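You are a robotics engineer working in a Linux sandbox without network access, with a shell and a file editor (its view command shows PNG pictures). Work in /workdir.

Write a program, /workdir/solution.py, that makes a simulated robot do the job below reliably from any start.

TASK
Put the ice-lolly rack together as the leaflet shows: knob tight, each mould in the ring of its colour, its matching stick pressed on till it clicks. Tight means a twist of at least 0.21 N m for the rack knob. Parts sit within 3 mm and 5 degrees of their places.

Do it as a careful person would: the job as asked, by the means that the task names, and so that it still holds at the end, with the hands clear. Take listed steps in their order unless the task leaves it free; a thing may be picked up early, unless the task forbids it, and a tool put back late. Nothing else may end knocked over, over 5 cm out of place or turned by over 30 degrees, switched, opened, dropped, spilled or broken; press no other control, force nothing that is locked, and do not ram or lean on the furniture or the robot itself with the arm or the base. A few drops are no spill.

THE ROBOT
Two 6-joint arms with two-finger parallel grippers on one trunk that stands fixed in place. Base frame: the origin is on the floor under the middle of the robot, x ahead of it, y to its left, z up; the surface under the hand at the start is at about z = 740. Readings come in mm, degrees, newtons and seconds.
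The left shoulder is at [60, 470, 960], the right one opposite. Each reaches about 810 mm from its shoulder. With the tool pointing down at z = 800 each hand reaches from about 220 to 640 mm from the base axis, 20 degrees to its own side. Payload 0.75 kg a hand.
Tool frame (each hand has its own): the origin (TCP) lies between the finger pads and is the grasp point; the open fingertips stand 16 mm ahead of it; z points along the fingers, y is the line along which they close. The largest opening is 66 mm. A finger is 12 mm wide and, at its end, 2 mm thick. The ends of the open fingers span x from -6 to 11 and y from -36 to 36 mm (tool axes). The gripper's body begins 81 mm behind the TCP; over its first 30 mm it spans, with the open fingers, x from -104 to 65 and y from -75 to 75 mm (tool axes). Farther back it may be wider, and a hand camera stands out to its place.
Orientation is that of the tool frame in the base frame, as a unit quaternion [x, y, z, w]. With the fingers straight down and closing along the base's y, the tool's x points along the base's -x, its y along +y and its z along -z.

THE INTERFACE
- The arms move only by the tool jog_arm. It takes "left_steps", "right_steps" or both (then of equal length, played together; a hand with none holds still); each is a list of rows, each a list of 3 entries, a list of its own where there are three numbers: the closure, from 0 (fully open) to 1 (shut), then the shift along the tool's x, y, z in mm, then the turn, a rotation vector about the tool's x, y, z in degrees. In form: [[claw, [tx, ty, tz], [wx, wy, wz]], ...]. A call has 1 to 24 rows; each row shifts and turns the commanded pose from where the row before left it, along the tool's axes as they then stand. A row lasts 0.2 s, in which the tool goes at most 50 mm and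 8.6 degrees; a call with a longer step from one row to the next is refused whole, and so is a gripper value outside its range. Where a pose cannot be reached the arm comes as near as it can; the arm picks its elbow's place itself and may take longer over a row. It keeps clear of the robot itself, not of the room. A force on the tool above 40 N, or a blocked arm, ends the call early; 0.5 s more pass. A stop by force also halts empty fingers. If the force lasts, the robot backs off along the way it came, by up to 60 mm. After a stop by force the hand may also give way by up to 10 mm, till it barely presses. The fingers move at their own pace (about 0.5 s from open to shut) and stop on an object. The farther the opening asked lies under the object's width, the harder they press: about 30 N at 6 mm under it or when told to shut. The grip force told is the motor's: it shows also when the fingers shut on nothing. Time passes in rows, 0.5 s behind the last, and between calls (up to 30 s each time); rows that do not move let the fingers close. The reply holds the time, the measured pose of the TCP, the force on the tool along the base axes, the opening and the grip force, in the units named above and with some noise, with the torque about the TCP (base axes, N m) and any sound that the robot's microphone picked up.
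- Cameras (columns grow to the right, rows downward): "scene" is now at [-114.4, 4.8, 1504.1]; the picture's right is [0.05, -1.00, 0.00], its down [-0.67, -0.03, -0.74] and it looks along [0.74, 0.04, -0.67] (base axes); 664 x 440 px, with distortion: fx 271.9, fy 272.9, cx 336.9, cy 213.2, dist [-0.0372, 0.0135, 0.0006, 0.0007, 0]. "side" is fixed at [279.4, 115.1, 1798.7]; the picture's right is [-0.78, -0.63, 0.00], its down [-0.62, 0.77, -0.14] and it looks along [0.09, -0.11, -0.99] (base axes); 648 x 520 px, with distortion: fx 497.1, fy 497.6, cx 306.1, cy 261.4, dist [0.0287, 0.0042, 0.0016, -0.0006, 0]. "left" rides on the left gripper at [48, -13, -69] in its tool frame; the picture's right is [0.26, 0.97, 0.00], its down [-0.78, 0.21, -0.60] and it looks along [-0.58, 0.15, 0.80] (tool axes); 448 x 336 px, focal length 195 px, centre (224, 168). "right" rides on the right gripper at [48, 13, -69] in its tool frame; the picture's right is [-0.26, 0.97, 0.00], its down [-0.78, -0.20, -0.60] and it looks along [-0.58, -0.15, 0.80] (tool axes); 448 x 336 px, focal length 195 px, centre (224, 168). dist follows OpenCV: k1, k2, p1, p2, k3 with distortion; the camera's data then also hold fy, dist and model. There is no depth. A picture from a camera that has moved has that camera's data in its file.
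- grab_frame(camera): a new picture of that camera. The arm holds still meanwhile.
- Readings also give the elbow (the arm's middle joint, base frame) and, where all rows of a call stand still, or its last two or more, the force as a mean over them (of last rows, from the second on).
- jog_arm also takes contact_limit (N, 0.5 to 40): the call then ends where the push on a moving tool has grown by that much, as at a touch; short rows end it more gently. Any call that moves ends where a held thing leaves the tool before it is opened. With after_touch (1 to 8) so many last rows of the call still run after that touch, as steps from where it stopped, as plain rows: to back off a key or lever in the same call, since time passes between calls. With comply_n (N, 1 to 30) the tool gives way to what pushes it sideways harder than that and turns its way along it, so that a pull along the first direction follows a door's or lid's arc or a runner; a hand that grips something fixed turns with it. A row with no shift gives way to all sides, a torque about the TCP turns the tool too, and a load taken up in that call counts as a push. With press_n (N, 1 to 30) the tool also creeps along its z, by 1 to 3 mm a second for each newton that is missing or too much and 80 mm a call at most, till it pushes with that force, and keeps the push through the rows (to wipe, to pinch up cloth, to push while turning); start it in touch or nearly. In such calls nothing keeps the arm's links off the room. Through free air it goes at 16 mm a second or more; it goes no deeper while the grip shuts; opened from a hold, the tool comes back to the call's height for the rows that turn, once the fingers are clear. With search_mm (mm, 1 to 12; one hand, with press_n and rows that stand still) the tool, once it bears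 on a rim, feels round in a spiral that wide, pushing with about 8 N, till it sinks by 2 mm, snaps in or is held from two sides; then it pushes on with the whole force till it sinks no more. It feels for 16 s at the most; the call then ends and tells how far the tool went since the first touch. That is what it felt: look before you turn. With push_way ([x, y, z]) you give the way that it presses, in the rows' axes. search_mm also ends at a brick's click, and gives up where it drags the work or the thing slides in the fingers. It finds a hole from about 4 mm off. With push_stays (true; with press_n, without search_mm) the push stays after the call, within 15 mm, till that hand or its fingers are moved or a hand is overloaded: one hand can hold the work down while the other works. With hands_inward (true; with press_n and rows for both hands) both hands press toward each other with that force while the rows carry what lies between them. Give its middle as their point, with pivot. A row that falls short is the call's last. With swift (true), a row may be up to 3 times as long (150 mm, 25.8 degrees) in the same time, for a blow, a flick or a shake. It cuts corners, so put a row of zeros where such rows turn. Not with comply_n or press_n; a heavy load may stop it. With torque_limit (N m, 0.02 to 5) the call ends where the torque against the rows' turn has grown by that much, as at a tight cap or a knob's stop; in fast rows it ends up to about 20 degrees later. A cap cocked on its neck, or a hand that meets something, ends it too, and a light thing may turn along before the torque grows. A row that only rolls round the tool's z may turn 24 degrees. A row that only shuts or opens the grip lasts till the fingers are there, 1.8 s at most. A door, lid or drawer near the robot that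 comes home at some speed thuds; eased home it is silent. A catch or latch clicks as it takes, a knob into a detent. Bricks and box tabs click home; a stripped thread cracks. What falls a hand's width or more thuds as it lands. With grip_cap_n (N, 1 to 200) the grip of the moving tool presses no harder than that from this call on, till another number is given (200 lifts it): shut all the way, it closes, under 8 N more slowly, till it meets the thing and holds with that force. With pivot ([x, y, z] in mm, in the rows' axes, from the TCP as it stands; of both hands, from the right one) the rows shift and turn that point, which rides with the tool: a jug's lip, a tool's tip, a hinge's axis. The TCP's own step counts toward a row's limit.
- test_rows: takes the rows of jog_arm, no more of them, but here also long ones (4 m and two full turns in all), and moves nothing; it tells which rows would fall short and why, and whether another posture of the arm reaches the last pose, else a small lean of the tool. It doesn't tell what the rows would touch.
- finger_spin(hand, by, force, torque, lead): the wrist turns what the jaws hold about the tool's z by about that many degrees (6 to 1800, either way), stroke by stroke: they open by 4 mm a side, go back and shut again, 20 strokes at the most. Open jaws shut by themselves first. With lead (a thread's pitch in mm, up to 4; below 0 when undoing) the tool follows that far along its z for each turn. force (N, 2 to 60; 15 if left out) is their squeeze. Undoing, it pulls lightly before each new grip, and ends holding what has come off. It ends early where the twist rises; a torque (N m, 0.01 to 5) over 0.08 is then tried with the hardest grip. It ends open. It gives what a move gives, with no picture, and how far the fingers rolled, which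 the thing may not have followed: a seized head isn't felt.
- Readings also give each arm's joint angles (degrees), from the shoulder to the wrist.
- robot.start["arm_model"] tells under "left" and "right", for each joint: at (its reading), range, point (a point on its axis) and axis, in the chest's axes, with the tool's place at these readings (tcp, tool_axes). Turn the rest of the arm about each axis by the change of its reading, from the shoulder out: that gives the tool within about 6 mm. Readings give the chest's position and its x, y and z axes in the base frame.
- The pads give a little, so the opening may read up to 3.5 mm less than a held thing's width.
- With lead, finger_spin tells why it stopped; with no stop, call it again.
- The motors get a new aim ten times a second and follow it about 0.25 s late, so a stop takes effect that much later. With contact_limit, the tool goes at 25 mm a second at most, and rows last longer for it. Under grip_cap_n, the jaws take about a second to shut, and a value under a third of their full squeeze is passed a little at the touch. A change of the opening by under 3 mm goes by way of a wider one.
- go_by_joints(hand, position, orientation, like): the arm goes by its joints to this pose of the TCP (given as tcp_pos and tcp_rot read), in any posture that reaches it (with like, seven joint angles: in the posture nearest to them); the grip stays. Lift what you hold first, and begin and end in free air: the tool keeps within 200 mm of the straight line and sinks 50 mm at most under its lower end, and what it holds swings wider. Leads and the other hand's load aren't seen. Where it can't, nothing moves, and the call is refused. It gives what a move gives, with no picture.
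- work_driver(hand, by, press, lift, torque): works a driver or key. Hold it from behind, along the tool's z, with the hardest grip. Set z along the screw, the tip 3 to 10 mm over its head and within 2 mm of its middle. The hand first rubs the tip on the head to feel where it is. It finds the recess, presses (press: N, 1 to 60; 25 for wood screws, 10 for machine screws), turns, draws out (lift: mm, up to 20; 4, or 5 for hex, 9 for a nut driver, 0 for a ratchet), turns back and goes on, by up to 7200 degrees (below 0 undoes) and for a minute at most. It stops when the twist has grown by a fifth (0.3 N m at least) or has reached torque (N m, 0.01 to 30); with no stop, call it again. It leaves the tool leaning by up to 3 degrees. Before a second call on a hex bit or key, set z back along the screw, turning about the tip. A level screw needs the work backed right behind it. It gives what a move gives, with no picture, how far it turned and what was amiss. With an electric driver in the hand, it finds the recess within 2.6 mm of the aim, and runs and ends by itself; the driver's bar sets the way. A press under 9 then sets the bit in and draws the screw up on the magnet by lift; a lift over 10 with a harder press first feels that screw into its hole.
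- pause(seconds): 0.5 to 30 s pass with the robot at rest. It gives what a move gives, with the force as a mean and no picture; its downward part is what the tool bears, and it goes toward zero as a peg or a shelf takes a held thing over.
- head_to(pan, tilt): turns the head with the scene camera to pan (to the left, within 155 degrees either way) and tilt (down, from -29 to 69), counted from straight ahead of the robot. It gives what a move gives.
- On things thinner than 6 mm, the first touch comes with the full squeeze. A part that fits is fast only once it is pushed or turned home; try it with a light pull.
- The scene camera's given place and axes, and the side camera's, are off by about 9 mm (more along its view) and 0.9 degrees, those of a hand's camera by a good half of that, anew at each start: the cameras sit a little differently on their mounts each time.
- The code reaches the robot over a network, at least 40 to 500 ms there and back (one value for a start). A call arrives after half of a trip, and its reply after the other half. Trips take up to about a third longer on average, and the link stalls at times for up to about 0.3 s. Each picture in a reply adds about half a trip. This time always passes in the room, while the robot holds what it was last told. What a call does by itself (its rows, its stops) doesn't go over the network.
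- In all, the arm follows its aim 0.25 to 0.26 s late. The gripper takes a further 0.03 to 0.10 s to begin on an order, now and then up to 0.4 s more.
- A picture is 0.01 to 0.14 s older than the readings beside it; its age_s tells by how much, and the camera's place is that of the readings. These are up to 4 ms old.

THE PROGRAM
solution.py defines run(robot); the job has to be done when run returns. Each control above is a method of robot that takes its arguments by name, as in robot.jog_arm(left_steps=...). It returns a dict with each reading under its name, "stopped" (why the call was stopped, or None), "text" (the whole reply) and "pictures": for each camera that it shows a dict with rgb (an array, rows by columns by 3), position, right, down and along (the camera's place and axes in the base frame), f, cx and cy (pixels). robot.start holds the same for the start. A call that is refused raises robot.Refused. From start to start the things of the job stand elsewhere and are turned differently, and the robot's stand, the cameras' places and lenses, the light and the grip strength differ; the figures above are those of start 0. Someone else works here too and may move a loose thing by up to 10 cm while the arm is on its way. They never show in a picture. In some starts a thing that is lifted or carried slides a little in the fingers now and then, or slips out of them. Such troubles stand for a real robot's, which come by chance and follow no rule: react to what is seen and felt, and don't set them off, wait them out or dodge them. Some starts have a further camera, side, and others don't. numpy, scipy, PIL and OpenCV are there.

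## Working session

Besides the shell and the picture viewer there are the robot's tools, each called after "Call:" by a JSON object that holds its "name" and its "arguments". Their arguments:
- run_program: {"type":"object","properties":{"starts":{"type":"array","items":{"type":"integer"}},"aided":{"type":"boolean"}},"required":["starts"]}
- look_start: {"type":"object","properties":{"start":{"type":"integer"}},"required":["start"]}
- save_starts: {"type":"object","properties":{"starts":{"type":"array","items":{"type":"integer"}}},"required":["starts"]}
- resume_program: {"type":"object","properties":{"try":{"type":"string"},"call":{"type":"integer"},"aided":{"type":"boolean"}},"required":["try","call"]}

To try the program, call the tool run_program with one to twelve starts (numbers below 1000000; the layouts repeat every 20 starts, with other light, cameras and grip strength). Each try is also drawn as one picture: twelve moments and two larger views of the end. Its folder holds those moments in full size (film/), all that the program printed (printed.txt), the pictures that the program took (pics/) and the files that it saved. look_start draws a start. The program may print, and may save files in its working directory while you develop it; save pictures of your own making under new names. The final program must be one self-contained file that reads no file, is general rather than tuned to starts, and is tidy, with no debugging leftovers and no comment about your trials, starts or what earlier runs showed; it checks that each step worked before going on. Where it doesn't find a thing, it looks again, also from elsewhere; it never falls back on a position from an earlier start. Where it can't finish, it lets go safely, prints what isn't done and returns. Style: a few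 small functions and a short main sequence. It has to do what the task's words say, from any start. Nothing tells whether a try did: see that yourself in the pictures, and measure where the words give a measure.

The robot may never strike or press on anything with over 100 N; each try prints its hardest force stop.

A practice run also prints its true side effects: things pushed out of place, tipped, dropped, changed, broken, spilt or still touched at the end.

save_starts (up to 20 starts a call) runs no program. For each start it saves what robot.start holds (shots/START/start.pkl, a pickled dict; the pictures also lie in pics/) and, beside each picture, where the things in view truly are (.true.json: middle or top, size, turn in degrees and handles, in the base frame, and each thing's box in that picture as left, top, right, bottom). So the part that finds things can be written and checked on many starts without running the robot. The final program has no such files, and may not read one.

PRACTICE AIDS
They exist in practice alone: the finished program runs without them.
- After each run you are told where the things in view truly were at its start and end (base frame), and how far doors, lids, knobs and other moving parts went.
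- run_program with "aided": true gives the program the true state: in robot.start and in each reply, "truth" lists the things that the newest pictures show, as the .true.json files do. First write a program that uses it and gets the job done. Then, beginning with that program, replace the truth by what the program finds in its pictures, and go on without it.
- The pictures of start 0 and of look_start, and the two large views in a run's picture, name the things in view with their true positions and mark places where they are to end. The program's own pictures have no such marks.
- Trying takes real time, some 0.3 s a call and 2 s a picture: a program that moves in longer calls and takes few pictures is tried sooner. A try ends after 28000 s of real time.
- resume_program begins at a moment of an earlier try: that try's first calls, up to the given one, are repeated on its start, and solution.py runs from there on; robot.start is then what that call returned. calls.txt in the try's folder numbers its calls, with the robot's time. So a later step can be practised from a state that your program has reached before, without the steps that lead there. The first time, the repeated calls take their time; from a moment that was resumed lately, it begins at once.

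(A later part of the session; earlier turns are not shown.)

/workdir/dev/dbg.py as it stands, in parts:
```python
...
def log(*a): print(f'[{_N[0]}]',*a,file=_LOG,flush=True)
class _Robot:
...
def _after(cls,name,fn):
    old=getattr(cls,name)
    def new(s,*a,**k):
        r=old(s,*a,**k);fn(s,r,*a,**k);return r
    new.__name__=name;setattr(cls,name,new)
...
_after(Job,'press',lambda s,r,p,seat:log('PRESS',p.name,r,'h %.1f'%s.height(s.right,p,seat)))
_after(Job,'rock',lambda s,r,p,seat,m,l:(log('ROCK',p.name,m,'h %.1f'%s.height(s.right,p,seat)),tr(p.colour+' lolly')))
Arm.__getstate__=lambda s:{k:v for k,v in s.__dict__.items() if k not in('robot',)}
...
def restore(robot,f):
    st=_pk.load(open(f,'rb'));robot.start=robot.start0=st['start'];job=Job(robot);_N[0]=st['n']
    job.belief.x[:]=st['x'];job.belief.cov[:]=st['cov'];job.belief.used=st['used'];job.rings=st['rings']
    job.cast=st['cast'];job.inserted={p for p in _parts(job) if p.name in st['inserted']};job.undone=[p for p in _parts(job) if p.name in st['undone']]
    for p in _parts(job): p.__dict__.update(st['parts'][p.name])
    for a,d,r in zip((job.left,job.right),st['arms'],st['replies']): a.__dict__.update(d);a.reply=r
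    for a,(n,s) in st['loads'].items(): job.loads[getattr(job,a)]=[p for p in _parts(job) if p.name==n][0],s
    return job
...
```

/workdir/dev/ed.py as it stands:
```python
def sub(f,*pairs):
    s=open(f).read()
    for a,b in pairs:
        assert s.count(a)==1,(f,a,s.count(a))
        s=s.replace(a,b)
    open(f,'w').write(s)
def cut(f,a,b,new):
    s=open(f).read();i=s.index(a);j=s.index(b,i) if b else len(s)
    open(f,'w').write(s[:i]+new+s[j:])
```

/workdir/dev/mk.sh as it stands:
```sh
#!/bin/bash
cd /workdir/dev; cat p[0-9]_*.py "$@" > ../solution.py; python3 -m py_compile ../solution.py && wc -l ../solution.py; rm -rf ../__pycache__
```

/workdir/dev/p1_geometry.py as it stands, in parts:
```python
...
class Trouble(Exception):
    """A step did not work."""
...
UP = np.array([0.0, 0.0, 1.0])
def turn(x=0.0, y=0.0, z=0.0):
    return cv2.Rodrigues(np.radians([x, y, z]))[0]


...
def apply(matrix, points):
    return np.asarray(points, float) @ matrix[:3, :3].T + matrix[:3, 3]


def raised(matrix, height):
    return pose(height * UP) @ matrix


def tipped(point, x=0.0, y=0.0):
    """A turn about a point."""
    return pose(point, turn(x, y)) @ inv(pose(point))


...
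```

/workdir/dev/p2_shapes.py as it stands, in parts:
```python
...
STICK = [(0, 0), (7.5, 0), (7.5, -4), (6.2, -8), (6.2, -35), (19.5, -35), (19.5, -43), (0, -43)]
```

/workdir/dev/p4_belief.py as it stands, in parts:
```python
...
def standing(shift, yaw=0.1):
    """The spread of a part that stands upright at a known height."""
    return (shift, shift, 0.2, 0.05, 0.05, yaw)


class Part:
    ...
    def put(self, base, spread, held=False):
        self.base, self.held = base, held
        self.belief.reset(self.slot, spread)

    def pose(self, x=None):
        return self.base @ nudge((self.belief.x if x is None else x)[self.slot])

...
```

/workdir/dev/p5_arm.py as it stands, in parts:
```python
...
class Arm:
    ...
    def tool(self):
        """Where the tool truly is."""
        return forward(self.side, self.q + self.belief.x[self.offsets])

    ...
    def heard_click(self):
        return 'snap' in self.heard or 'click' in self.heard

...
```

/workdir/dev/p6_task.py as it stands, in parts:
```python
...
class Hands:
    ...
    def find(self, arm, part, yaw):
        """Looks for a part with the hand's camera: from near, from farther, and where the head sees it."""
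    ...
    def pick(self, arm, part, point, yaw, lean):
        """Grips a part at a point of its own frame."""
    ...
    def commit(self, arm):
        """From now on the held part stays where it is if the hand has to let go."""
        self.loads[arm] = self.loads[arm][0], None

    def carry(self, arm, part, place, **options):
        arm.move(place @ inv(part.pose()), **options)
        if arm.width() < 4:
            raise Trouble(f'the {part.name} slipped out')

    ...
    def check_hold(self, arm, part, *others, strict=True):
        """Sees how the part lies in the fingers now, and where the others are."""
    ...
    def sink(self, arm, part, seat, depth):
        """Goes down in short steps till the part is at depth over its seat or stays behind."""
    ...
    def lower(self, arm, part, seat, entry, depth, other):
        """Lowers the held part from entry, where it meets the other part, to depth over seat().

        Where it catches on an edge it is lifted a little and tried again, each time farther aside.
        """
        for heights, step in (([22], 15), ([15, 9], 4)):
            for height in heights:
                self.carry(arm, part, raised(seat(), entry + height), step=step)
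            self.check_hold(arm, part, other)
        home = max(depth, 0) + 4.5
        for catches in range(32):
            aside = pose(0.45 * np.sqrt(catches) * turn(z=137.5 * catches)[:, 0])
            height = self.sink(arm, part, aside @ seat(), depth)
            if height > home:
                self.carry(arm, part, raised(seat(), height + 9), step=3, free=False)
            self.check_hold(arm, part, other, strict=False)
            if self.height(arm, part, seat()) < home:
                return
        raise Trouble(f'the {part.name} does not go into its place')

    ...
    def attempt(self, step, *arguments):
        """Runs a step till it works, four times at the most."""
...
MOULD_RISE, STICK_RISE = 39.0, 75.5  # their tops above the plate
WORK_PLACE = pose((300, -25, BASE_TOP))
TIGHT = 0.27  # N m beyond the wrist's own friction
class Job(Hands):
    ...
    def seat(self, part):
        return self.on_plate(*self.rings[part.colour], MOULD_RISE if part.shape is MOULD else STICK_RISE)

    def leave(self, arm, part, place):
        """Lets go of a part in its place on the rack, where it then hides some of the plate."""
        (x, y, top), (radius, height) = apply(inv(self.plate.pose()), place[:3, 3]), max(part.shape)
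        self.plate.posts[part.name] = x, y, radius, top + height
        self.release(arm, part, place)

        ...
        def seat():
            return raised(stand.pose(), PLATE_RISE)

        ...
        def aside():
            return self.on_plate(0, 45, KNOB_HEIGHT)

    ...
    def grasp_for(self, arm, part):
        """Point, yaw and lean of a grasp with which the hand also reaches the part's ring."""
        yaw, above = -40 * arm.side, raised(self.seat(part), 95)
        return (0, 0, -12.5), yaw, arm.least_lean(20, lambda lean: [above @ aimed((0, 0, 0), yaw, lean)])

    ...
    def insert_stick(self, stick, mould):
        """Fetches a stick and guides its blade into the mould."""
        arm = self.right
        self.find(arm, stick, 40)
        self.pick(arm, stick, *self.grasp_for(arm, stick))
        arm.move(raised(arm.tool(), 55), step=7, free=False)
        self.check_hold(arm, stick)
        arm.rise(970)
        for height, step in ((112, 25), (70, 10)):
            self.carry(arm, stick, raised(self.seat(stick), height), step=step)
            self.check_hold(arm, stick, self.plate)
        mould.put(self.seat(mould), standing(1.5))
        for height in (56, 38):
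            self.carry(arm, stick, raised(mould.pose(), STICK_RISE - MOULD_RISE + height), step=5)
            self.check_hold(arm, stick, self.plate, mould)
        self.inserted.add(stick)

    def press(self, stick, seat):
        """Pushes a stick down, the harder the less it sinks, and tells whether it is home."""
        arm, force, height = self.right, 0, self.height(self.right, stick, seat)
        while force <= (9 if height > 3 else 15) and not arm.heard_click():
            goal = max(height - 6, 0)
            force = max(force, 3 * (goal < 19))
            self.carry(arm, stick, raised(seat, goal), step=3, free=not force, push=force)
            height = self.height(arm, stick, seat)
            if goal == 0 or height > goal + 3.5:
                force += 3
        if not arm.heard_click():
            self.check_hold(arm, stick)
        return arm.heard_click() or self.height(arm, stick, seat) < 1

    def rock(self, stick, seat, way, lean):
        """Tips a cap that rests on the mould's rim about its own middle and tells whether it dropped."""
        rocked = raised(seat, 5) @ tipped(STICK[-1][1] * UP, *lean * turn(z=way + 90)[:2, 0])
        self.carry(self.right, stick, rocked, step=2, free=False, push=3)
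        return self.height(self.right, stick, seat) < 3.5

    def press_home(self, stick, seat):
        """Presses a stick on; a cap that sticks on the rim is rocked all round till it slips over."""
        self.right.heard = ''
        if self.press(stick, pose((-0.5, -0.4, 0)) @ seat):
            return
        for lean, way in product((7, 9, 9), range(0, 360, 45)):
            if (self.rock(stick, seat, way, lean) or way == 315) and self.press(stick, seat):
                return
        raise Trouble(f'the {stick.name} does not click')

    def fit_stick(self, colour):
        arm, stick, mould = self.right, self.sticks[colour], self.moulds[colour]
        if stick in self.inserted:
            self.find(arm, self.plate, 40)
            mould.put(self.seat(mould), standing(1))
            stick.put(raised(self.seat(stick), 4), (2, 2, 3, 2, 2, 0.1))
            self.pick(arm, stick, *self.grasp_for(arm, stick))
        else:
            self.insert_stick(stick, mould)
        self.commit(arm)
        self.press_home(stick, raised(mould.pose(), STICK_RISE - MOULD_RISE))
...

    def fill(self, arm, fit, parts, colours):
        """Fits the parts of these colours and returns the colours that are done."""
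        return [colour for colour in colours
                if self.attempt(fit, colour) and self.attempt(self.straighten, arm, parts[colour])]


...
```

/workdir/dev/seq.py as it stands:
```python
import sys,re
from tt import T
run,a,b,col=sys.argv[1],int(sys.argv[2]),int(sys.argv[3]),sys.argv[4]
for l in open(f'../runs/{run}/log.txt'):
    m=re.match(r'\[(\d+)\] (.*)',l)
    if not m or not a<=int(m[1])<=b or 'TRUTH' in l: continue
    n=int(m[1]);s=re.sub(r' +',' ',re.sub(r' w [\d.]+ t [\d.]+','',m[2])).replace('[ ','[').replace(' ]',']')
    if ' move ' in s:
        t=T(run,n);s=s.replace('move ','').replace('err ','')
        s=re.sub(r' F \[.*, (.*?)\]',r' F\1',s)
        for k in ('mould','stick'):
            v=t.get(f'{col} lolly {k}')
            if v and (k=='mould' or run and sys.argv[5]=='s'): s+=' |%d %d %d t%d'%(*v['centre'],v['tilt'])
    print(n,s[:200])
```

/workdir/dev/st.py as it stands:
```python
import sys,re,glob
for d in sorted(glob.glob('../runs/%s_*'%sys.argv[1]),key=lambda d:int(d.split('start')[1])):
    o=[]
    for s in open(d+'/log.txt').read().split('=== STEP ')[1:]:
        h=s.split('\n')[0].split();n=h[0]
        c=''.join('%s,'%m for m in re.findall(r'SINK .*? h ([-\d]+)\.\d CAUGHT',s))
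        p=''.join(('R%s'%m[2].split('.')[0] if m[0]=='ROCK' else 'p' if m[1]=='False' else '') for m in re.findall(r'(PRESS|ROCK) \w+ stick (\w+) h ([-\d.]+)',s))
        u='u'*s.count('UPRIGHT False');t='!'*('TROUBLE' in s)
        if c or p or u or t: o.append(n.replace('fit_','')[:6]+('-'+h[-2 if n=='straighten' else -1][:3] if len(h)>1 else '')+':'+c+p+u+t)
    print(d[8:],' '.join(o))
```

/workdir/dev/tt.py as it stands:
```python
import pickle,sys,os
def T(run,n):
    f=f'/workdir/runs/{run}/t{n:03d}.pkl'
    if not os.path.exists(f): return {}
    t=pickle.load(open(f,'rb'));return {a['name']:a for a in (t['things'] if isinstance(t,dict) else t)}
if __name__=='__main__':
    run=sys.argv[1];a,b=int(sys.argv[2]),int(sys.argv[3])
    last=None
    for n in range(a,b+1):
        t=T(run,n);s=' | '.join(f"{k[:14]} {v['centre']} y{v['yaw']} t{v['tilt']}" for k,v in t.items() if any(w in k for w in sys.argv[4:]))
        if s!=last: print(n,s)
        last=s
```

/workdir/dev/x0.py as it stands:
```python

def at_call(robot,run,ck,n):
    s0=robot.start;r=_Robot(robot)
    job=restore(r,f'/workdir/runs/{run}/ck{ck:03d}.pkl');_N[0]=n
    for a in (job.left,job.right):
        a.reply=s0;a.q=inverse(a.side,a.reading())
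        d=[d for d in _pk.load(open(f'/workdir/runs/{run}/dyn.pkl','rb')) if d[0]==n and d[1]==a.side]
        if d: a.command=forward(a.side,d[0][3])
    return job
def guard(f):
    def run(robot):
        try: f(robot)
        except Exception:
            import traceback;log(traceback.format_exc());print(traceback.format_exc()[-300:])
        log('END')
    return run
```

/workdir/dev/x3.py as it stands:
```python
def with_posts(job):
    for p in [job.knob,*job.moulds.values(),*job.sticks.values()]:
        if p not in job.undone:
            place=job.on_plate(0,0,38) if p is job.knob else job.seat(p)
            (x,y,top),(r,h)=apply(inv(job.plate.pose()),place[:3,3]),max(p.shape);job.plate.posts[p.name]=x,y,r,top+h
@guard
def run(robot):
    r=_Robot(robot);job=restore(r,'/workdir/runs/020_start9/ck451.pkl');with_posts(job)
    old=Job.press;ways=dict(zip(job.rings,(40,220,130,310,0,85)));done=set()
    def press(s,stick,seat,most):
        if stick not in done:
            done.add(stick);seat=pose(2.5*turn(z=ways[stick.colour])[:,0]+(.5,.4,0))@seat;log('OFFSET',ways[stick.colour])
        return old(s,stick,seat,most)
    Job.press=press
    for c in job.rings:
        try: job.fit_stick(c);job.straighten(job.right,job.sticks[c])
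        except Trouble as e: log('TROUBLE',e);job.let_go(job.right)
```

```bash
cd /workdir/dev; python3 - <<'E'
from ed import sub,cut
cut('p6_task.py','    def press(','    def fill(','''    def press(self, stick, seat):
        """Pushes a stick down, the harder the less it sinks, and tells whether it clicked."""
        arm, force, height = self.right, 0, self.height(self.right, stick, seat)
        while force <= (6 if height > 3.5 else 15) and not arm.heard_click():
            goal = max(height - 6, 0)
            force = max(force, 3 * (goal < 19))
            self.carry(arm, stick, raised(seat, goal), step=3, free=not force, push=force)
            height = self.height(arm, stick, seat)
            if goal == 0 or height > goal + 3.5:
                force += 3
        if not arm.heard_click():
            self.check_hold(arm, stick)
        return arm.heard_click()

    def rock(self, stick, seat, lean):
        """Tips a cap that rests on the mould's rim all round about its own middle, till it drops over it.

        The soft arm gives way sideways as it pushes, so each aim makes up for the misses so far.
        """
        arm, cap, drift = self.right, STICK[-1][1] * UP, np.zeros(3)
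        for way in range(90, 451, 45):
            drift += 0.5 * (apply(arm.tool() @ stick.pose(), cap) - apply(seat, cap)) * (1, 1, 0)
            rocked = pose(-drift) @ raised(seat, 5) @ tipped(cap, *lean * turn(z=way)[:2, 0])
            self.carry(arm, stick, rocked, step=2, free=False, push=3)
            if self.height(arm, stick, seat) < 3.5 or arm.heard_click():
                return

    def ease(self, stick, seat):
        """Takes the load off a cap that is not on yet and brings it back over the middle."""
        for height in (13, 11):
            self.carry(self.right, stick, raised(seat, height), step=2, free=False)
            self.check_hold(self.right, stick, self.plate, strict=False)

    def press_home(self, stick, seat):
        self.right.heard = ''
        for lean in (7, 8, 9, 9):
            if self.press(stick, pose((-0.5, -0.5, 0)) @ seat):
                return
            self.rock(stick, seat, lean)
            if self.press(stick, seat):
                return
            self.ease(stick, seat)
        raise Trouble(f'the {stick.name} does not click')

    def fit_stick(self, colour):
        arm, stick, mould = self.right, self.sticks[colour], self.moulds[colour]
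        if stick in self.inserted:
            self.find(arm, self.plate, 40)
            mould.put(self.seat(mould), standing(1))
            stick.put(raised(self.seat(stick), 6), (2, 2, 2, 4, 4, 0.1))
            self.pick(arm, stick, *self.grasp_for(arm, stick))
            self.commit(arm)
            self.ease(stick, self.seat(stick))
        else:
            self.insert_stick(stick, mould)
        self.press_home(stick, raised(mould.pose(), STICK_RISE - MOULD_RISE))
        self.leave(arm, stick, self.seat(stick))

''')
sub('p6_task.py',("""        self.inserted.add(stick)
""","""        self.inserted.add(stick)
        self.commit(arm)
"""),("""            aside = pose(0.45 * np.sqrt(catches) * turn(z=137.5 * catches)[:, 0])
            height = self.sink(arm, part, aside @ seat(), depth)
            if height > home:
                self.carry(arm, part, raised(seat(), height + 9), step=3, free=False)
""","""            way, next_way = (turn(z=137.5 * count)[:, 0] for count in (catches, catches + 1))
            height = self.sink(arm, part, pose(0.4 * np.sqrt(catches) * way) @ seat(), depth)
            if height > home:
                self.carry(arm, part, pose(-3 * next_way) @ raised(seat(), height + 9), step=3, free=False)
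"""),("""        Where it catches on an edge it is lifted a little and tried again, each time farther aside.
""","""        Where it catches on an edge it is lifted a little and tried again, each time farther aside,
        and with a run-up from the other side, since the joints stick over short ways.
"""))
sub('dbg.py',("_after(Job,'rock',lambda s,r,p,seat,m,l:(log('ROCK',p.name,m,","_after(Job,'rock',lambda s,r,p,seat,m:(log('ROCK',p.name,m,"))
E
cat > x4.py <<'E'
import os
@guard
def run(robot):
    r=_Robot(robot);job=restore(r,CK);with_posts(job)
    old=Job.press;ways=dict(zip(job.rings,(40,220,130,310,0,85)));done=set()
    def press(s,stick,seat):
        if stick not in done:
            done.add(stick);seat=pose(OFF*turn(z=ways[stick.colour])[:,0]+(.5,.5,0))@seat;log('OFFSET',ways[stick.colour])
        return old(s,stick,seat)
    if OFF: Job.press=press
    job.fill(job.right,job.fit_stick,job.sticks,[c for c in job.rings if job.sticks[c] in job.undone])
E
python3 - <<'E'
s=open('/workdir/dev/x0.py').read();x=open('/workdir/dev/x3.py').read()
print('with_posts' in s)
if 'def with_posts' not in s: open('/workdir/dev/x0.py','a').write(x[:x.index('@guard')])
E
echo "CK='/workdir/runs/024_start24/ck532.pkl';OFF=0" > x5.py; ls ../runs/024_start24/ck532.pkl; ./mk.sh dbg.py x0.py x4.py x5.py
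```

```text
False
../runs/024_start24/ck532.pkl
1177 ../solution.py
```

Call:
{"name": "resume_program", "arguments": {"try": "024_start24", "call": 532, "aided": true}}

```text
start 24: the program ran to its end; ended at 1002 s after 204 calls; force stops 0; side effects: none; picture: runs/025_start24/film.png
truly, at the start (base frame, mm): lolly stand middle [477.0, -16.0, 774.0], turned -97.0 degrees; lolly rack plate middle [627.0, 230.0, 770.0], turned -90.0 degrees; red lolly mould middle [492.0, 233.0, 789.0], turned -178.0 degrees; orange lolly mould middle [420.0, 301.0, 789.0], turned -178.0 degrees; yellow lolly mould middle [494.0, 163.0, 789.0], turned -178.0 degrees; green lolly mould middle [424.0, 161.0, 789.0], turned -178.0 degrees; blue lolly mould middle [490.0, 303.0, 789.0], turned -178.0 degrees; purple lolly mould middle [422.0, 231.0, 789.0], turned -178.0 degrees; rack knob middle [627.0, 85.0, 767.0], turned 180.0 degrees; red lolly stick middle [430.0, -322.0, 807.0], turned 177.0 degrees; orange lolly stick middle [500.0, -326.0, 807.0], turned 177.0 degrees; yellow lolly stick middle [508.0, -186.0, 807.0], turned 177.0 degrees; green lolly stick middle [438.0, -182.0, 807.0], turned 177.0 degrees; blue lolly stick middle [434.0, -252.0, 807.0], turned 177.0 degrees; purple lolly stick middle [504.0, -256.0, 807.0], turned 177.0 degrees; stick block middle [469.0, -254.0, 774.0], turned -93.0 degrees
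truly, at the end (base frame, mm): lolly stand middle [303.0, -20.0, 774.0], turned -95.0 degrees; lolly rack plate middle [303.0, -21.0, 792.0], turned -95.0 degrees; red lolly mould middle [268.0, 49.0, 793.0], turned -173.0 degrees; orange lolly mould middle [261.0, -18.0, 793.0], turned -177.0 degrees; yellow lolly mould middle [255.0, -84.0, 793.0], turned -177.0 degrees; green lolly mould middle [350.0, 41.0, 793.0], turned -177.0 degrees; blue lolly mould middle [346.0, -24.0, 793.0], turned -174.0 degrees; purple lolly mould middle [338.0, -91.0, 793.0], turned -170.0 degrees; rack knob middle [303.0, -20.0, 814.0], turned 159.0 degrees; red lolly stick middle [268.0, 49.0, 827.0], turned 178.0 degrees; orange lolly stick middle [261.0, -18.0, 827.0], turned 177.0 degrees; yellow lolly stick middle [255.0, -84.0, 827.0], turned 177.0 degrees; green lolly stick middle [349.0, 41.0, 827.0], turned 177.0 degrees; blue lolly stick middle [346.0, -24.0, 827.0], turned 177.0 degrees; purple lolly stick middle [339.0, -91.0, 826.0], turned 166.0 degrees; mould board middle [454.0, 234.0, 750.0], turned -88.0 degrees
```

```bash
cd /workdir/dev; python3 st.py 025; python3 seq.py 025_start24 532 600 purple s | cut -c1-165 | head -70
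```

```text
025_start24 stick-pur:pR4 stick-blu:pR3 stick-red:pR2
532 === STEP fit_stick purple
533 r [334.3 -88. 930.] [0.5 -0.7 -0.1] [-0.2 -0.2 0.2] F-3.3 |339 -90 793 t0 |339 -88 832 t4
535 fit plate 0.95 d[0.2 0.5 0.3] at[296.3 -19.9 795.][0. 0. -4.6];
536 r [332.9 -89.1 934.] [-0.9 -0.9 -1.3] [-0.2 -0. -0.3] F1.0 |339 -90 793 t0 |339 -88 832 t4
537 fit purple stick 0.66 d[-1.1 3.8 1.4] at[332.9 -88.1 877.5][-0.3 2.8 57.2];
538 r [332.8 -87. 900.] [-0.3 -0.5 -1.1] [-0. 0.2 0.1] F2.2 |339 -90 793 t0 |339 -88 832 t4
539 fit purple stick 0.73 d[-0. 0.3 -0.5] at[332.9 -88.1 877.2][-0.2 2.7 57.2];
540 r [332.9 -88. 878.7] [-0.5 -0.9 -1.2] [-0. -0.2 0.2] F5.2 |339 -90 793 t0 |339 -88 832 t4
541 r [332.9 -88.7 864.7] [-0.4 -0.2 0.3] [-0. -0.2 0.1] F5.2 |339 -90 793 t0 |339 -88 832 t4
542 r grip 0 11.8 20.8 [331.5 -90.7 862.6]
543 r [332.6 -94. 868.8] [0.4 0.2 -0.6] [-0.4 0.1 -0.] F-3.8 |340 -90 798 t2 |340 -90 838 t2
544 fit purple stick* 0.67 d[0. -0.5 -0.6] at[-6.7 0.2 -12.7][-19.4 -0.6 -53.9]; plate 0.93 d[0. -0.5 -0.3] at[297.9 -23. 795.][0. 0. -5.1];
545 r [332.7 -93.7 867.3] [0.3 0.2 0.6] [-0.1 -0. 0.3] F-0.2 |340 -90 798 t2 |341 -89 838 t1
546 fit purple stick* 0.69 d[-0. -0.1 -0.1] at[-6.6 0.1 -12.6][-19.3 -0.6 -53.9]; plate 0.92 d[-0.1 -0.1 -0.1] at[297.8 -23. 795.][0. 0. -5.1];
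547 r [331. -91.1 862.] push3 [1.3 -0.3 1.] [-0. -0.5 0.2] F12.8 |339 -89 793 t1 |340 -88 833 t3
548 r [331. -91.1 857.] push3 [2.1 0.9 5.9] [0.3 -0.5 0.3] F16.9 |340 -89 793 t1 |340 -87 833 t4
549 r [331. -91.1 856.9] push6 [1.9 1. 5.8] [0.3 -0.6 0.3] F19.6 |340 -89 793 t0 |340 -87 832 t4
550 fit purple stick* 0.60 d[-0.1 0. 0.2] at[-6.7 0.2 -12.8][-19.5 -0.1 -53.9];
550 PRESS purple stick False h 6.3
551 r [334.1 -90.5 861.1] push3 [5.2 -1.2 2.1] [-0. -1.1 0.3] F8.3 |340 -89 794 t5 |344 -88 833 t6
552 r [330.7 -87.4 861.2] push3 [4.6 0. 1.7] [0.1 -0.4 0.] F7.5 |339 -89 794 t3 |341 -86 833 t7
553 r [327.5 -86.7 861.1] push3 [4. 2. 1.1] [0.2 -0.2 0.1] F13.4 |338 -89 793 t3 |339 -85 832 t8
554 r [325. -88.9 861.] push3 [3.2 2.6 0.7] [0.1 -0.1 0.1] F12.4 |338 -89 793 t3 |337 -86 833 t7
555 r [324.4 -92.2 860.8] push3 [4. 1.6 0.2] [0.2 -0.2 -0.] F12.7 |339 -91 793 t2 |338 -88 832 t5
556 r [325.2 -94.7 860.7] push3 [5.8 1.3 -0.] [-0.5 -1.1 0.5] F11.7 |339 -91 793 t1 |340 -90 832 t4
557 r [326.4 -95.4 860.8] push3 [6.9 -0.6 0.2] [-0.4 -1.3 0.6] F6.7 |339 -91 794 t3 |340 -91 833 t3
558 r [327.7 -93.3 861.] push3 [7.6 -2.6 0.5] [-0.1 -1. 0.2] F4.4 |338 -91 793 t2 |340 -91 833 t6
559 r [327.9 -89.3 861.1] push3 [6.1 -3.5 0.1] [-0.4 -0.4 -0.] F5.1 |338 -90 793 t3 |338 -90 832 t9
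559 ROCK purple stick 7 h 4.8
560 ! jog_arm {} ['heard: snap'] [335.6, -81.9, 858.6] F [7.0, 6.0, 13.1] T [-0.45, 0.15, -0.06] w 11.8 q6 21.6 t 780.8
560 r [331.6 -90.5 856.2] push3 [2.3 1.1 -1.1] [-0.2 -0.1 0.1] F13.1 |339 -89 794 t5 |341 -87 827 t5
560 PRESS purple stick True h -1.1
561 r [333.9 -89.3 855.1] [0.2 0.1 0.1] [-0.1 -0.2 0.1] F-0.5 |339 -89 794 t5 |341 -87 827 t6
562 r grip 52.0 51.8 0.0 [334.8 -88.3 855.6]
563 r [334.8 -88.3 900.6] [-0.5 1. -0.5] [0.1 -0.1 0.1] F-8.6 |338 -91 793 t0 |339 -91 826 t0
563 === STEP straighten right purple stick
564 fit plate 0.94 d[-0. -0.2 0.1] at[297.9 -22.9 795.][0. 0. -5.2];
564 fit purple stick 0.65 d[-0.8 -0.9 -0.1] at[333.3 -93. 870.4][-0.7 -0.4 57.3];
564 UPRIGHT True purple stick [-0.8 -0.9 -0.1]
564 === STEP fit_stick blue
565 r [334.8 -87.1 930.] [-0. 0. -1.3] [-0. 0. -0.] F-8.2 |338 -91 793 t0 |339 -91 826 t0
567 fit blue stick 0.55 d[5.4 -10.6 -0.] at[427.3 -253.7 852.][-0. -0. 57.3];
568 r [427.3 -253.7 909.5] [1.2 0.9 0.3] [0.1 0. -0.] F6.4 |338 -91 793 t0 |339 -91 826 t0
569 fit blue stick 0.65 d[0.1 -0.1 -0.1] at[427.2 -253.8 852.][-0. -0. 57.3];
570 r [427.2 -253.8 874.5] [0.3 0.5 -0.6] [-0.2 0.2 0.1] F5.9 |338 -91 793 t0 |339 -91 826 t0
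571 fit blue stick 0.79 d[0.2 -0. -0.2] at[427.4 -253.9 852.][-0. -0. 57.3];
572 r [427.4 -253.9 853.5] [-0.2 0.9 0.7] [-0.1 0.2 0.3] F5.6 |338 -91 793 t0 |339 -91 826 t0
573 r [427.4 -253.9 839.5] [0.1 -0.5 0.4] [-0.1 -0.1 0.2] F5.1 |338 -91 793 t0 |339 -91 826 t0
574 r grip 0 11.9 20.7 [427.2 -254.2 838.8]
575 r [427.2 -254.2 893.8] [1.1 0.2 -2.6] [-0.5 0.2 0.1] F-9.6 |338 -91 793 t0 |339 -91 826 t0
576 fit blue stick* 0.85 d[-0.1 -0.3 -0.3] at[-4.5 -0.1 -12.1][-19.3 -0.6 -53.9];
577 r [428.8 -254.3 970.] [0.3 1.3 -0.8] [0.1 0. 0.2] F-8.4 |338 -91 793 t0 |339 -91 826 t0
578 r [339.8 -26.6 969.6] [-3.2 1. -0.4] [0. -0.3 0.4] F-3.9 |338 -91 793 t0 |339 -91 826 t0
579 fit blue stick* 0.81 d[-0.1 -0. -0.1] at[-4.4 -0. -12.1][-19.1 -0.4 -54.]; plate 0.88 d[-0.2 0.1 0.2] at[298.1 -22.7 795.][0. 0. -5.1];
580 r [339.9 -26.6 927.7] [-0.8 -0.6 -1.1] [-0.3 -0.1 0.2] F5.1 |338 -91 793 t0 |339 -91 826 t0
581 fit blue stick* 0.80 d[-0.2 0. 0.1] at[-4.3 0.1 -12.2][-19. -0.3 -54.1]; plate 0.90 d[0.3 0. -0.1] at[298.1 -22.7 795.][0. 0. -5.1];
582 r [340. -26.5 913.6] [-0.2 -0.4 -1.5] [-0.1 0.1 0.2] F5.4 |338 -91 793 t0 |339 -91 826 t0
583 fit blue stick* 0.74 d[-0.1 -0.1 -0.] at[-4.2 0.1 -12.2][-18.8 -0.3 -54.1]; plate 0.98 d[-0.1 -0.1 -0.1] at[298.5 -22.9 795.][0. 0. -5.2]; blue mould 0.52 d[-0.7
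584 r [339.8 -26.2 895.6] [0.2 -0. -1.4] [-0. -0.1 -0.5] F6.0 |338 -91 793 t0 |338 -91 826 t0
585 fit blue stick* 0.80 d[-0.1 -0. 0.] at[-4.1 0.1 -12.3][-18.6 -0.2 -54.2]; plate 0.93 d[-0. 0.3 0.2] at[298.5 -22.8 795.][0. 0. -5.2]; blue mould 0.45 d[-0. 0.2 0
586 r [339.4 -26.7 887.7] [-0.8 0.8 -0.7] [0.2 -0. 0.1] F5.3 |338 -91 793 t0 |338 -91 826 t0
587 r [339.4 -26.7 881.] [-0.9 1. -0.5] [0.2 0.1 0.1] F5.6 |338 -91 793 t0 |338 -91 826 t0
588 r [339.4 -26.7 874.5] push3 [-1.3 -1.8 -8.7] [-1.3 0.7 0.1] F4.9 |338 -91 793 t0 |338 -91 826 t0
589 r [339.4 -26.7 859.7] push3 [1. 1.7 4.6] [-0.1 -0.2 0.4] F17.8 |338 -91 793 t0 |338 -91 826 t0
590 r [339.4 -26.7 858.3] push6 [1. 1.9 5.8] [0.1 -0.3 0.4] F23.5 |338 -91 793 t0 |339 -91 826 t0
591 fit blue stick* 0.71 d[-0. -0. 0.3] at[-4.1 0.1 -12.5][-18.8 -0. -54.1];
591 PRESS blue stick False h 6.6
592 r [343.1 -26.7 862.1] push3 [3.2 0.6 2.3] [0.2 -0.8 -0.] F6.1 |338 -91 793 t0 |339 -91 826 t0
593 r [340.5 -24.2 862.1] push3 [2. 1.2 2.2] [0.3 -0.2 0.1] F5.8 |338 -91 793 t0 |338 -91 826 t0
594 r [337.8 -23.5 862.1] push3 [1.1 2.1 1.5] [0.5 0. 0.4] F9.4 |338 -91 793 t0 |338 -91 826 t0
```

```bash
cd /workdir/dev; cat > j12.py <<'E'
import re,glob,sys,numpy as np
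for d in sorted(glob.glob('../runs/%s_*'%sys.argv[1]),key=lambda d:int(d.split('start')[1])):
    seen=set()
    for s in open(d+'/log.txt').read().split('=== STEP ')[1:]:
        if not s.startswith('fit_stick'): continue
        L=s.split('\n');k=[i for i,l in enumerate(L) if 'PRESS' in l]
        if not k or L[0] in seen: continue
        seen.add(L[0]);o=[]
        for l in L[:k[0]][::-1]:
            if ' fit ' in l and 'mould' in l: break
            m=re.search(r'move \[(.*?)\] (push\d+)? err \[(.*?)\].* F \[(.*?)\]',l)
            if m:
                g=[float(v) for v in m[1].split()];e=[float(v) for v in m[3].split()];F=float(m[4].split(',')[2])
                o.append((g[2]+e[2],m[2] or '',F,e,g[2]))
        o=o[::-1];z0=min(v[4] for v in o)
        o=[v for v in o if 7<v[0]-z0<24]
        print(d[17:],L[0].split()[-1][:3],L[k[0]].split()[4][0],' '.join('%.0f%s(%.1f,%.1f)'%(z-z0,p.replace('push','p'),e[0],e[1]) for z,p,F,e,g in o))
E
python3 j12.py 024 | sort -k3,3 -s
```

```text
21 pur F 20(0.1,-0.9) 10p3(-0.9,-0.8)
21 blu F 21(0.8,0.7) 7p3(-0.9,-2.6)
21 gre F 24(0.9,0.4) 8p3(-1.3,-2.6)
21 yel F 24(-0.8,-0.2) 17(-0.6,-0.7) 8p3(-0.3,-1.0)
21 ora F 22(0.1,-0.4) 10p3(-1.3,-3.2)
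21 red F 18(0.8,-0.3)
22 gre F 9p3(-3.3,-2.5)
22 yel F 18(-0.4,-0.3) 8p3(-0.7,-2.1)
24 pur F 22(-0.5,0.5) 16p3(-0.3,0.9) 8p3(-0.6,0.7)
24 blu F 22(1.0,-0.6) 9p3(-1.7,-2.0)
24 ora F 23(0.1,-0.2) 11p3(-1.3,-2.5) 7p3(0.5,-0.1)
24 red F 20(-1.0,0.4) 7p3(-2.0,-1.8)
29 ora F 22(-0.4,-0.2) 11p3(-0.9,-2.6)
30 ora F 22(0.0,0.6) 14p3(-0.6,0.4) 7p3(-0.5,0.8)
32 blu F 18(-0.8,1.1) 7p3(-1.5,-1.8)
32 red F 22(-0.7,-0.8) 9p3(-1.1,-2.3)
38 pur F 18p3(0.6,-0.4) 11p3(0.5,-0.0)
46 pur F 22(0.0,0.7) 18p3(0.1,0.8) 11p3(-0.1,0.5)
46 blu F 19p3(0.0,-0.1) 13p3(0.1,0.1) 8p3(-0.0,0.3)
46 gre F 22(1.0,0.4) 18p3(0.4,0.3) 12p3(-0.1,0.0)
46 yel F 24(0.5,0.8) 18p3(0.2,0.7) 7p3(-1.5,-2.4)
46 ora F 21(0.6,0.5) 12p3(0.4,-0.4) 7p3(0.5,-0.4)
46 red F 23(-0.3,-0.4) 9p3(-1.1,-2.8)
47 yel F 23(0.8,-1.9) 13p3(-1.6,-2.4)
22 pur T 23(0.3,0.2) 18p3(0.0,0.2) 12p3(0.0,0.1)
22 blu T 21(0.4,0.9) 14p3(0.4,0.7) 8p3(-0.1,0.4)
22 ora T 18(-0.4,0.2)
22 red T 22(0.4,0.2) 8p3(-0.3,-2.6)
23 pur T 22(0.4,0.2) 17p3(-0.4,-0.2) 12p3(-0.0,0.6)
23 blu T 20(0.3,0.5) 15p3(-0.8,-0.2) 10p3(-0.8,-0.2)
23 gre T 21(0.1,0.6) 15p3(-0.5,0.8) 8p3(-0.5,0.7)
23 yel T 23(-0.2,1.0) 16p3(-0.5,0.3) 9p3(-0.8,-0.0)
23 ora T 21(-0.3,-0.4) 15p3(0.1,-0.3) 9p3(0.1,-0.3)
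23 red T 22(-0.4,-0.9) 8p3(-0.9,-2.0)
24 gre T 22(-0.0,0.6) 16p3(-0.8,0.2) 12p3(0.8,1.8)
24 yel T 23(0.0,0.4) 18p3(0.2,0.4) 12p3(-0.3,-0.2)
25 pur T 23(1.1,0.6) 18p3(0.3,0.2) 12p3(0.4,-0.0)
25 blu T 21(0.1,0.8) 17p3(0.2,1.1) 11p3(-0.0,0.8)
25 gre T 18p3(-0.9,0.6) 12p3(-0.7,0.6)
25 yel T 24(-0.8,0.9) 17p3(-0.7,0.9) 11p3(-0.9,0.8)
25 ora T 23(0.5,0.9) 18p3(0.2,0.3) 12p3(0.9,1.1)
25 red T 21(-0.4,-0.0) 16p3(-0.1,-0.0) 9p3(-0.3,0.2)
29 pur T 20(-0.4,-0.5) 14p3(0.0,0.2) 9p3(0.0,0.2)
29 blu T 22(0.1,0.5) 16p3(0.6,0.4) 8p3(0.1,0.1)
29 gre T 22(0.8,0.9) 18p3(0.2,1.1) 13p3(0.2,0.9) 7p3(0.2,0.8)
29 yel T 23(-0.4,0.7) 19p3(-0.6,0.8) 13p3(-0.5,0.5) 8p3(-0.4,0.6)
29 red T 21(0.2,0.6) 15p3(0.0,0.7) 9p3(-0.5,0.7)
30 pur T 22(-0.2,1.1) 17p3(-0.4,0.7) 13p3(-0.5,0.7) 8p3(-0.1,0.9)
30 blu T 22(0.7,0.4) 17p3(0.3,0.1) 10p3(0.5,-0.1)
30 gre T 21(0.5,-0.3) 17p3(0.2,0.5) 12p3(-0.3,0.5)
30 yel T 22(0.5,0.8) 16p3(0.2,0.7) 10p3(0.3,0.8)
30 red T 24(1.3,0.2) 18p3(0.2,0.3) 12p3(0.2,0.3)
32 pur T 23(0.5,1.0) 18p3(0.4,0.5) 12p3(-0.3,0.4)
32 gre T 19(0.6,-1.0)
32 yel T 23(-0.4,0.5) 18p3(0.0,0.4) 12p3(-0.2,0.1)
32 ora T 21(0.3,0.4) 16p3(0.3,0.1) 10p3(0.1,0.4)
36 pur T 23(1.0,0.5) 18p3(0.6,0.6) 13p3(0.3,0.5) 7p3(0.3,0.5)
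36 blu T 23(0.2,0.9) 16p3(0.1,0.3) 9p3(-0.1,0.2)
36 gre T 23(0.6,0.4) 18(1.0,0.4) 12p3(-0.0,-0.0)
36 yel T 23(0.8,0.1) 18p3(0.7,0.4) 11p3(0.6,0.2)
36 ora T 22(-0.3,-0.1) 16p3(-0.7,-0.3) 9p3(-0.4,-0.2)
36 red T 23(-0.4,-0.1) 19p3(-0.4,-0.0) 13p3(-0.3,0.1) 9p3(-0.3,-0.1)
38 blu T 23(-0.1,0.7) 18p3(0.1,0.5) 12p3(-0.2,0.1)
38 gre T 20p3(-1.9,-3.0) 7p3(-1.6,-3.3)
38 yel T 22(-0.8,-0.3) 16p3(-0.6,-0.5) 9p3(-0.6,0.0)
38 ora T 12p3(-0.5,-2.8)
38 red T 23(0.0,0.1) 18p3(0.1,0.5) 11p3(-0.0,-0.0)
47 pur T 23(0.9,0.2) 18p3(0.8,0.5) 12p3(0.5,0.5)
47 blu T 22(-0.1,0.5) 17p3(0.1,0.7) 11p3(-0.4,1.0)
47 gre T 21(0.2,0.5) 18p3(-0.2,0.2) 13p3(-0.4,0.1) 9p3(-0.0,0.6)
47 ora T 20(-0.8,-1.3) 7p3(-1.3,-2.9)
47 red T 22(-0.8,0.1) 9p3(-1.6,-1.8)
```

```bash
cd /workdir/dev; python3 - <<'E'
from ed import sub,cut
cut('p6_task.py','    def press(','    def rock(','''    def press(self, stick, seat):
        """Pushes a stick down, the harder the less it sinks, and tells whether it clicked."""
        arm, force, height = self.right, 0, self.height(self.right, stick, seat)
        for _ in range(14):
            if arm.heard_click() or force > (6 if height > 3.5 else 15):
                break
            goal = max(height - 6, 0)
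            self.carry(arm, stick, raised(seat, goal), step=3, free=goal > SNUG, push=force)
            height = self.height(arm, stick, seat)
            if goal == 0 or goal + 2.8 < height < SNUG + 2:
                force += 3
        if not arm.heard_click():
            self.check_hold(arm, stick)
        return arm.heard_click()

''')
cut('p6_task.py','    def fit_stick(','    def fill(','''    def regrip_stick(self, stick, mould):
        """Takes hold of a stick that was left loose in its mould."""
        arm = self.right
        self.find(arm, self.plate, 40)
        stick.put(raised(self.seat(stick), 6), (3, 3, 2, 4, 4, 0.1))
        self.pick(arm, stick, *self.grasp_for(arm, stick))
        self.commit(arm)
        self.ease(stick, self.seat(stick))
        mould.put(self.seat(mould), standing(1))

    def fit_stick(self, colour):
        stick, mould = self.sticks[colour], self.moulds[colour]
        (self.regrip_stick if stick in self.inserted else self.insert_stick)(stick, mould)
        self.press_home(stick, raised(mould.pose(), STICK_RISE - MOULD_RISE))
        self.leave(self.right, stick, self.seat(stick))

''')
sub('p6_task.py',("WORK_PLACE = pose(","SNUG = 19.0  # over this last part of its way a stick has to be pushed\nWORK_PLACE = pose("))
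E
echo "CK='/workdir/runs/024_start21/CKF';OFF=0" > x5.py; grep "=== STEP fit_stick purple" ../runs/024_start21/log.txt ../runs/024_start46/log.txt;  grep "=== STEP fit_mould purple" ../runs/024_start36/log.txt ../runs/024_start46/log.txt ../runs/024_start23/log.txt; cat p4_belief.py
```

```text
../runs/024_start21/log.txt:[442] === STEP fit_stick purple
../runs/024_start46/log.txt:[518] === STEP fit_stick purple
../runs/024_start36/log.txt:[208] === STEP fit_mould purple
../runs/024_start46/log.txt:[214] === STEP fit_mould purple
../runs/024_start23/log.txt:[227] === STEP fit_mould purple

# ---------------------------------------------------------------- what is known

class Belief:
    """Small unknown offsets with their joint covariance, in slots of six."""

    def __init__(self, slots=24):
        self.x, self.cov, self.used = np.zeros(6 * slots), np.eye(6 * slots), 0

    def slot(self, spread):
        indices = np.arange(self.used, self.used + 6)
        self.used += 6
        self.reset(indices, spread)
        return indices

    def reset(self, indices, spread):
        self.x[indices] = self.cov[indices] = self.cov[:, indices] = 0
        self.loosen(indices, spread)

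    def loosen(self, indices, spread):
        self.cov[indices, indices] += np.square(spread)

    def adopt(self, indices, values, cov):
        """Takes new values and covariance for some offsets; the others follow."""
        prior = self.cov[np.ix_(indices, indices)]
        gain = self.cov[:, indices] @ inv(prior)
        self.x += gain @ (values - self.x[indices])
        self.cov -= gain @ (prior - cov) @ gain.T
        self.cov = (self.cov + self.cov.T) / 2


def standing(shift, yaw=0.1):
    """The spread of a part that stands upright at a known height."""
    return (shift, shift, 0.2, 0.05, 0.05, yaw)


class Part:
    """A thing with a pose: in the base frame, or in the tool frame while a hand holds it."""

    def __init__(self, belief, name, colour, shape, top):
        self.belief, self.name, self.colour, self.shape = belief, name, colour, shape
        self.round, self.posts = isinstance(shape, list), {}
        self.slot, self.base, self.held = belief.slot(1), pose(top * UP), False

    def put(self, base, spread, held=False):
        self.base, self.held = base, held
        self.belief.reset(self.slot, spread)

    def pose(self, x=None):
        return self.base @ nudge((self.belief.x if x is None else x)[self.slot])

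    def outline(self, place):
        eye = inv(place)[:3, 3]
        return lathe(self.shape, eye) if self.round else unhidden(self.shape, eye, self.posts.values())


def fit_outlines(belief, picture, free, parts, places_at, start, reach):
    """Moves the offsets `free` till the parts' outlines lie on the picture's edges.

    Returns the offsets, their covariance and the share of each outline that fits.
    """
    x, prior = start.copy(), inv(belief.cov[np.ix_(free, free)])

    def pixels(x):
        return picture.project(np.concatenate([apply(*pair) for pair in zip(places_at(x), points)]))

    for reach in np.geomspace(reach, 2, 5):
        points, *seen, in_view = zip(*[picture.trace(*pair, reach) for pair in zip(places_at(x), parts)])
        target, normal, found = map(np.concatenate, seen)
        at = pixels(x)
        slopes = np.stack([((pixels(x + 0.01 * unit) - at) * normal).sum(1) / 0.01
                           for unit in np.eye(len(x))[free]], 1)
        miss, step = ((target - at) * normal).sum(1), np.zeros(len(free))
        for softness in (1, 0.5, 0.25, 0.25):
            weight = found / (1 + ((miss - slopes @ step) / (softness * reach)) ** 2) ** 2 / 1.2 ** 2
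            cov = inv(prior + slopes.T @ (weight[:, None] * slopes))
            step = cov @ (slopes.T @ (weight * miss) + prior @ (belief.x - x)[free])
        x[free] += step
    fitting = np.split(found & (np.abs(miss - slopes @ step) < 1), np.cumsum([len(p) for p in points])[:-1])
    return x, cov, [hits.sum() / max(view.sum(), 24) for hits, view in zip(fitting, in_view)]
```

```bash
cd /workdir/dev; cat > x4.py <<'E'
@guard
def run(robot):
    r=_Robot(robot);job=restore(r,CK)
    old=Job.press;ways=dict(zip(job.rings,(40,220,130,310,0,85)));done=set()
    def press(s,stick,seat):
        if stick not in done:
            done.add(stick);seat=pose(OFF*turn(z=ways[stick.colour])[:,0]+(.5,.5,0))@seat;log('OFFSET',ways[stick.colour])
        return old(s,stick,seat)
    if OFF: Job.press=press
    if job.fill(job.left,job.fit_mould,job.moulds,[c for c in job.rings if job.moulds[c] in job.undone]): job.attempt(job.meet_rack)
    job.fill(job.right,job.fit_stick,job.sticks,[c for c in job.rings if job.sticks[c] in job.undone])
E
echo "CK='/workdir/runs/024_start46/ck214.pkl';OFF=0" > x5.py; ./mk.sh dbg.py x0.py x4.py x5.py
```

```text
1181 ../solution.py
```

Call:
{"name": "resume_program", "arguments": {"try": "024_start46", "call": 214, "aided": true}}

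```text
start 46: the program ran to its end; ended at 1292 s after 610 calls; force stops 0; side effects: none; picture: runs/026_start46/film.png
truly, at the start (base frame, mm): lolly stand middle [527.0, 21.0, 774.0], turned -88.0 degrees; lolly rack plate middle [671.0, 265.0, 770.0], turned -92.0 degrees; red lolly mould middle [537.0, 289.0, 789.0], turned -175.0 degrees; orange lolly mould middle [461.0, 354.0, 789.0], turned -175.0 degrees; yellow lolly mould middle [542.0, 220.0, 789.0], turned -175.0 degrees; green lolly mould middle [472.0, 214.0, 789.0], turned -175.0 degrees; blue lolly mould middle [531.0, 359.0, 789.0], turned -175.0 degrees; purple lolly mould middle [467.0, 284.0, 789.0], turned -175.0 degrees; rack knob middle [667.0, 120.0, 767.0], turned 178.0 degrees; red lolly stick middle [498.0, -284.0, 807.0], turned 171.0 degrees; orange lolly stick middle [567.0, -294.0, 807.0], turned 171.0 degrees; yellow lolly stick middle [588.0, -156.0, 807.0], turned 171.0 degrees; green lolly stick middle [519.0, -145.0, 807.0], turned 171.0 degrees; blue lolly stick middle [508.0, -214.0, 807.0], turned 171.0 degrees; purple lolly stick middle [578.0, -225.0, 807.0], turned 171.0 degrees; mould board middle [502.0, 287.0, 750.0], turned -85.0 degrees
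truly, at the end (base frame, mm): lolly stand middle [299.0, -23.0, 774.0], turned -93.0 degrees; lolly rack plate middle [299.0, -23.0, 792.0], turned -93.0 degrees; red lolly mould middle [260.0, 46.0, 793.0], turned -166.0 degrees; orange lolly mould middle [257.0, -20.0, 793.0], turned -165.0 degrees; yellow lolly mould middle [254.0, -87.0, 793.0], turned -168.0 degrees; green lolly mould middle [345.0, 41.0, 793.0], turned -164.0 degrees; blue lolly mould middle [341.0, -25.0, 793.0], turned -174.0 degrees; purple lolly mould middle [337.0, -91.0, 793.0], turned -174.0 degrees; rack knob middle [299.0, -23.0, 814.0], turned 156.0 degrees; red lolly stick middle [261.0, 46.0, 827.0], turned 173.0 degrees; orange lolly stick middle [258.0, -20.0, 827.0], turned 172.0 degrees; yellow lolly stick middle [254.0, -87.0, 827.0], turned 171.0 degrees; green lolly stick middle [345.0, 41.0, 827.0], turned 174.0 degrees; blue lolly stick middle [341.0, -25.0, 827.0], turned 172.0 degrees; purple lolly stick middle [336.0, -92.0, 827.0], turned 172.0 degrees; mould board middle [498.0, 289.0, 750.0], turned -85.0 degrees
```

```bash
cd /workdir/dev; python3 st.py 026; python3 j12.py 026; echo "CK='/workdir/runs/024_start21/ck442.pkl';OFF=0" > x5.py; ./mk.sh dbg.py x0.py x4.py x5.py
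```

```text
026_start46 mould-yel:12,13,13,13, mould-ora:12,12,13,19, stick-blu:pR2 stick-gre:pR5ppR2 stick-yel:pR5ppR5ppR4p stick-ora:pR3ppR3ppR1 stick-red:pR3ppR2
46 pur T 22(0.6,-0.6) 20(1.3,0.8) 14p3(0.5,-0.6) 10p3(0.3,-0.2)
46 blu F 21(0.0,0.4) 19(0.2,1.2) 14p3(0.1,0.4) 8p3(-0.3,0.3)
46 gre F 24(0.3,-0.1) 17(-0.1,-0.3) 11(-0.1,-0.0)
46 yel F 24(0.2,0.7) 20(1.0,0.9) 18(1.2,1.3) 12p3(0.9,0.7)
46 ora F 21(0.4,0.8) 18(0.4,0.9) 13p3(0.2,0.6) 8p3(-0.0,0.5)
46 red F 18(-0.6,0.3) 11(-0.6,0.3)
1181 ../solution.py
```

Call:
{"name": "resume_program", "arguments": {"try": "024_start21", "call": 442, "aided": true}}

```text
start 21: the program ran to its end; ended at 1292 s after 410 calls; force stops 0; side effects: none; picture: runs/027_start21/film.png
truly, at the start (base frame, mm): lolly stand middle [458.0, -8.0, 774.0], turned -86.0 degrees; lolly rack plate middle [627.0, 230.0, 770.0], turned -90.0 degrees; red lolly mould middle [497.0, 230.0, 789.0], turned 180.0 degrees; orange lolly mould middle [427.0, 300.0, 789.0], turned 180.0 degrees; yellow lolly mould middle [497.0, 160.0, 789.0], turned 180.0 degrees; green lolly mould middle [427.0, 160.0, 789.0], turned 180.0 degrees; blue lolly mould middle [497.0, 300.0, 789.0], turned 180.0 degrees; purple lolly mould middle [427.0, 230.0, 789.0], turned 180.0 degrees; rack knob middle [627.0, 85.0, 767.0], turned 180.0 degrees; red lolly stick middle [444.0, -355.0, 807.0], turned 165.0 degrees; orange lolly stick middle [512.0, -373.0, 807.0], turned 165.0 degrees; yellow lolly stick middle [548.0, -238.0, 807.0], turned 165.0 degrees; green lolly stick middle [480.0, -220.0, 807.0], turned 165.0 degrees; blue lolly stick middle [462.0, -288.0, 807.0], turned 165.0 degrees; purple lolly stick middle [530.0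, -306.0, 807.0], turned 165.0 degrees; stick block middle [496.0, -297.0, 774.0], turned -105.0 degrees
truly, at the end (base frame, mm): lolly stand middle [297.0, -34.0, 774.0], turned -90.0 degrees; lolly rack plate middle [297.0, -34.0, 792.0], turned -90.0 degrees; red lolly mould middle [254.0, 31.0, 793.0], turned -164.0 degrees; orange lolly mould middle [256.0, -34.0, 793.0], turned -177.0 degrees; yellow lolly mould middle [254.0, -100.0, 793.0], turned 179.0 degrees; green lolly mould middle [340.0, 32.0, 793.0], turned -167.0 degrees; blue lolly mould middle [339.0, -35.0, 793.0], turned -180.0 degrees; purple lolly mould middle [340.0, -99.0, 793.0], turned -165.0 degrees; rack knob middle [297.0, -34.0, 814.0], turned 152.0 degrees; red lolly stick middle [255.0, 31.0, 827.0], turned 172.0 degrees; orange lolly stick middle [255.0, -34.0, 827.0], turned 165.0 degrees; yellow lolly stick middle [255.0, -100.0, 827.0], turned 156.0 degrees; green lolly stick middle [340.0, 33.0, 827.0], turned 164.0 degrees; blue lolly stick middle [339.0, -35.0, 827.0], turned 154.0 degrees; purple lolly stick middle [339.0, -100.0, 827.0], turned 164.0 degrees; mould board middle [457.0, 234.0, 750.0], turned -90.0 degrees
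fit_stick: the red stick does not click
```

```bash
cd /workdir/dev; python3 st.py 027; python3 j12.py 027
```

```text
027_start21 stick-pur:pR6ppR2 stick-gre:pR6ppR2 stick-yel:pR6ppR5p stick-red:pR7ppR7ppR6ppR6p!
21 pur F 20(-0.3,-1.1) 14(-0.2,-0.9) 8(0.2,0.2)
21 blu T 23(0.5,0.7) 20(1.1,1.0) 14p3(0.3,0.4) 8p3(0.3,0.5)
21 gre F 20(1.0,0.9) 18(1.2,1.0)
21 yel F 21(0.1,-0.1) 14(0.8,0.5) 8(0.2,0.8)
21 ora T 19(0.1,-0.2) 13(0.3,0.3) 10(0.4,0.9) 7(0.9,1.2)
21 red F 23(-0.8,-0.1) 17(-0.4,0.5) 11(-0.4,1.1)
```

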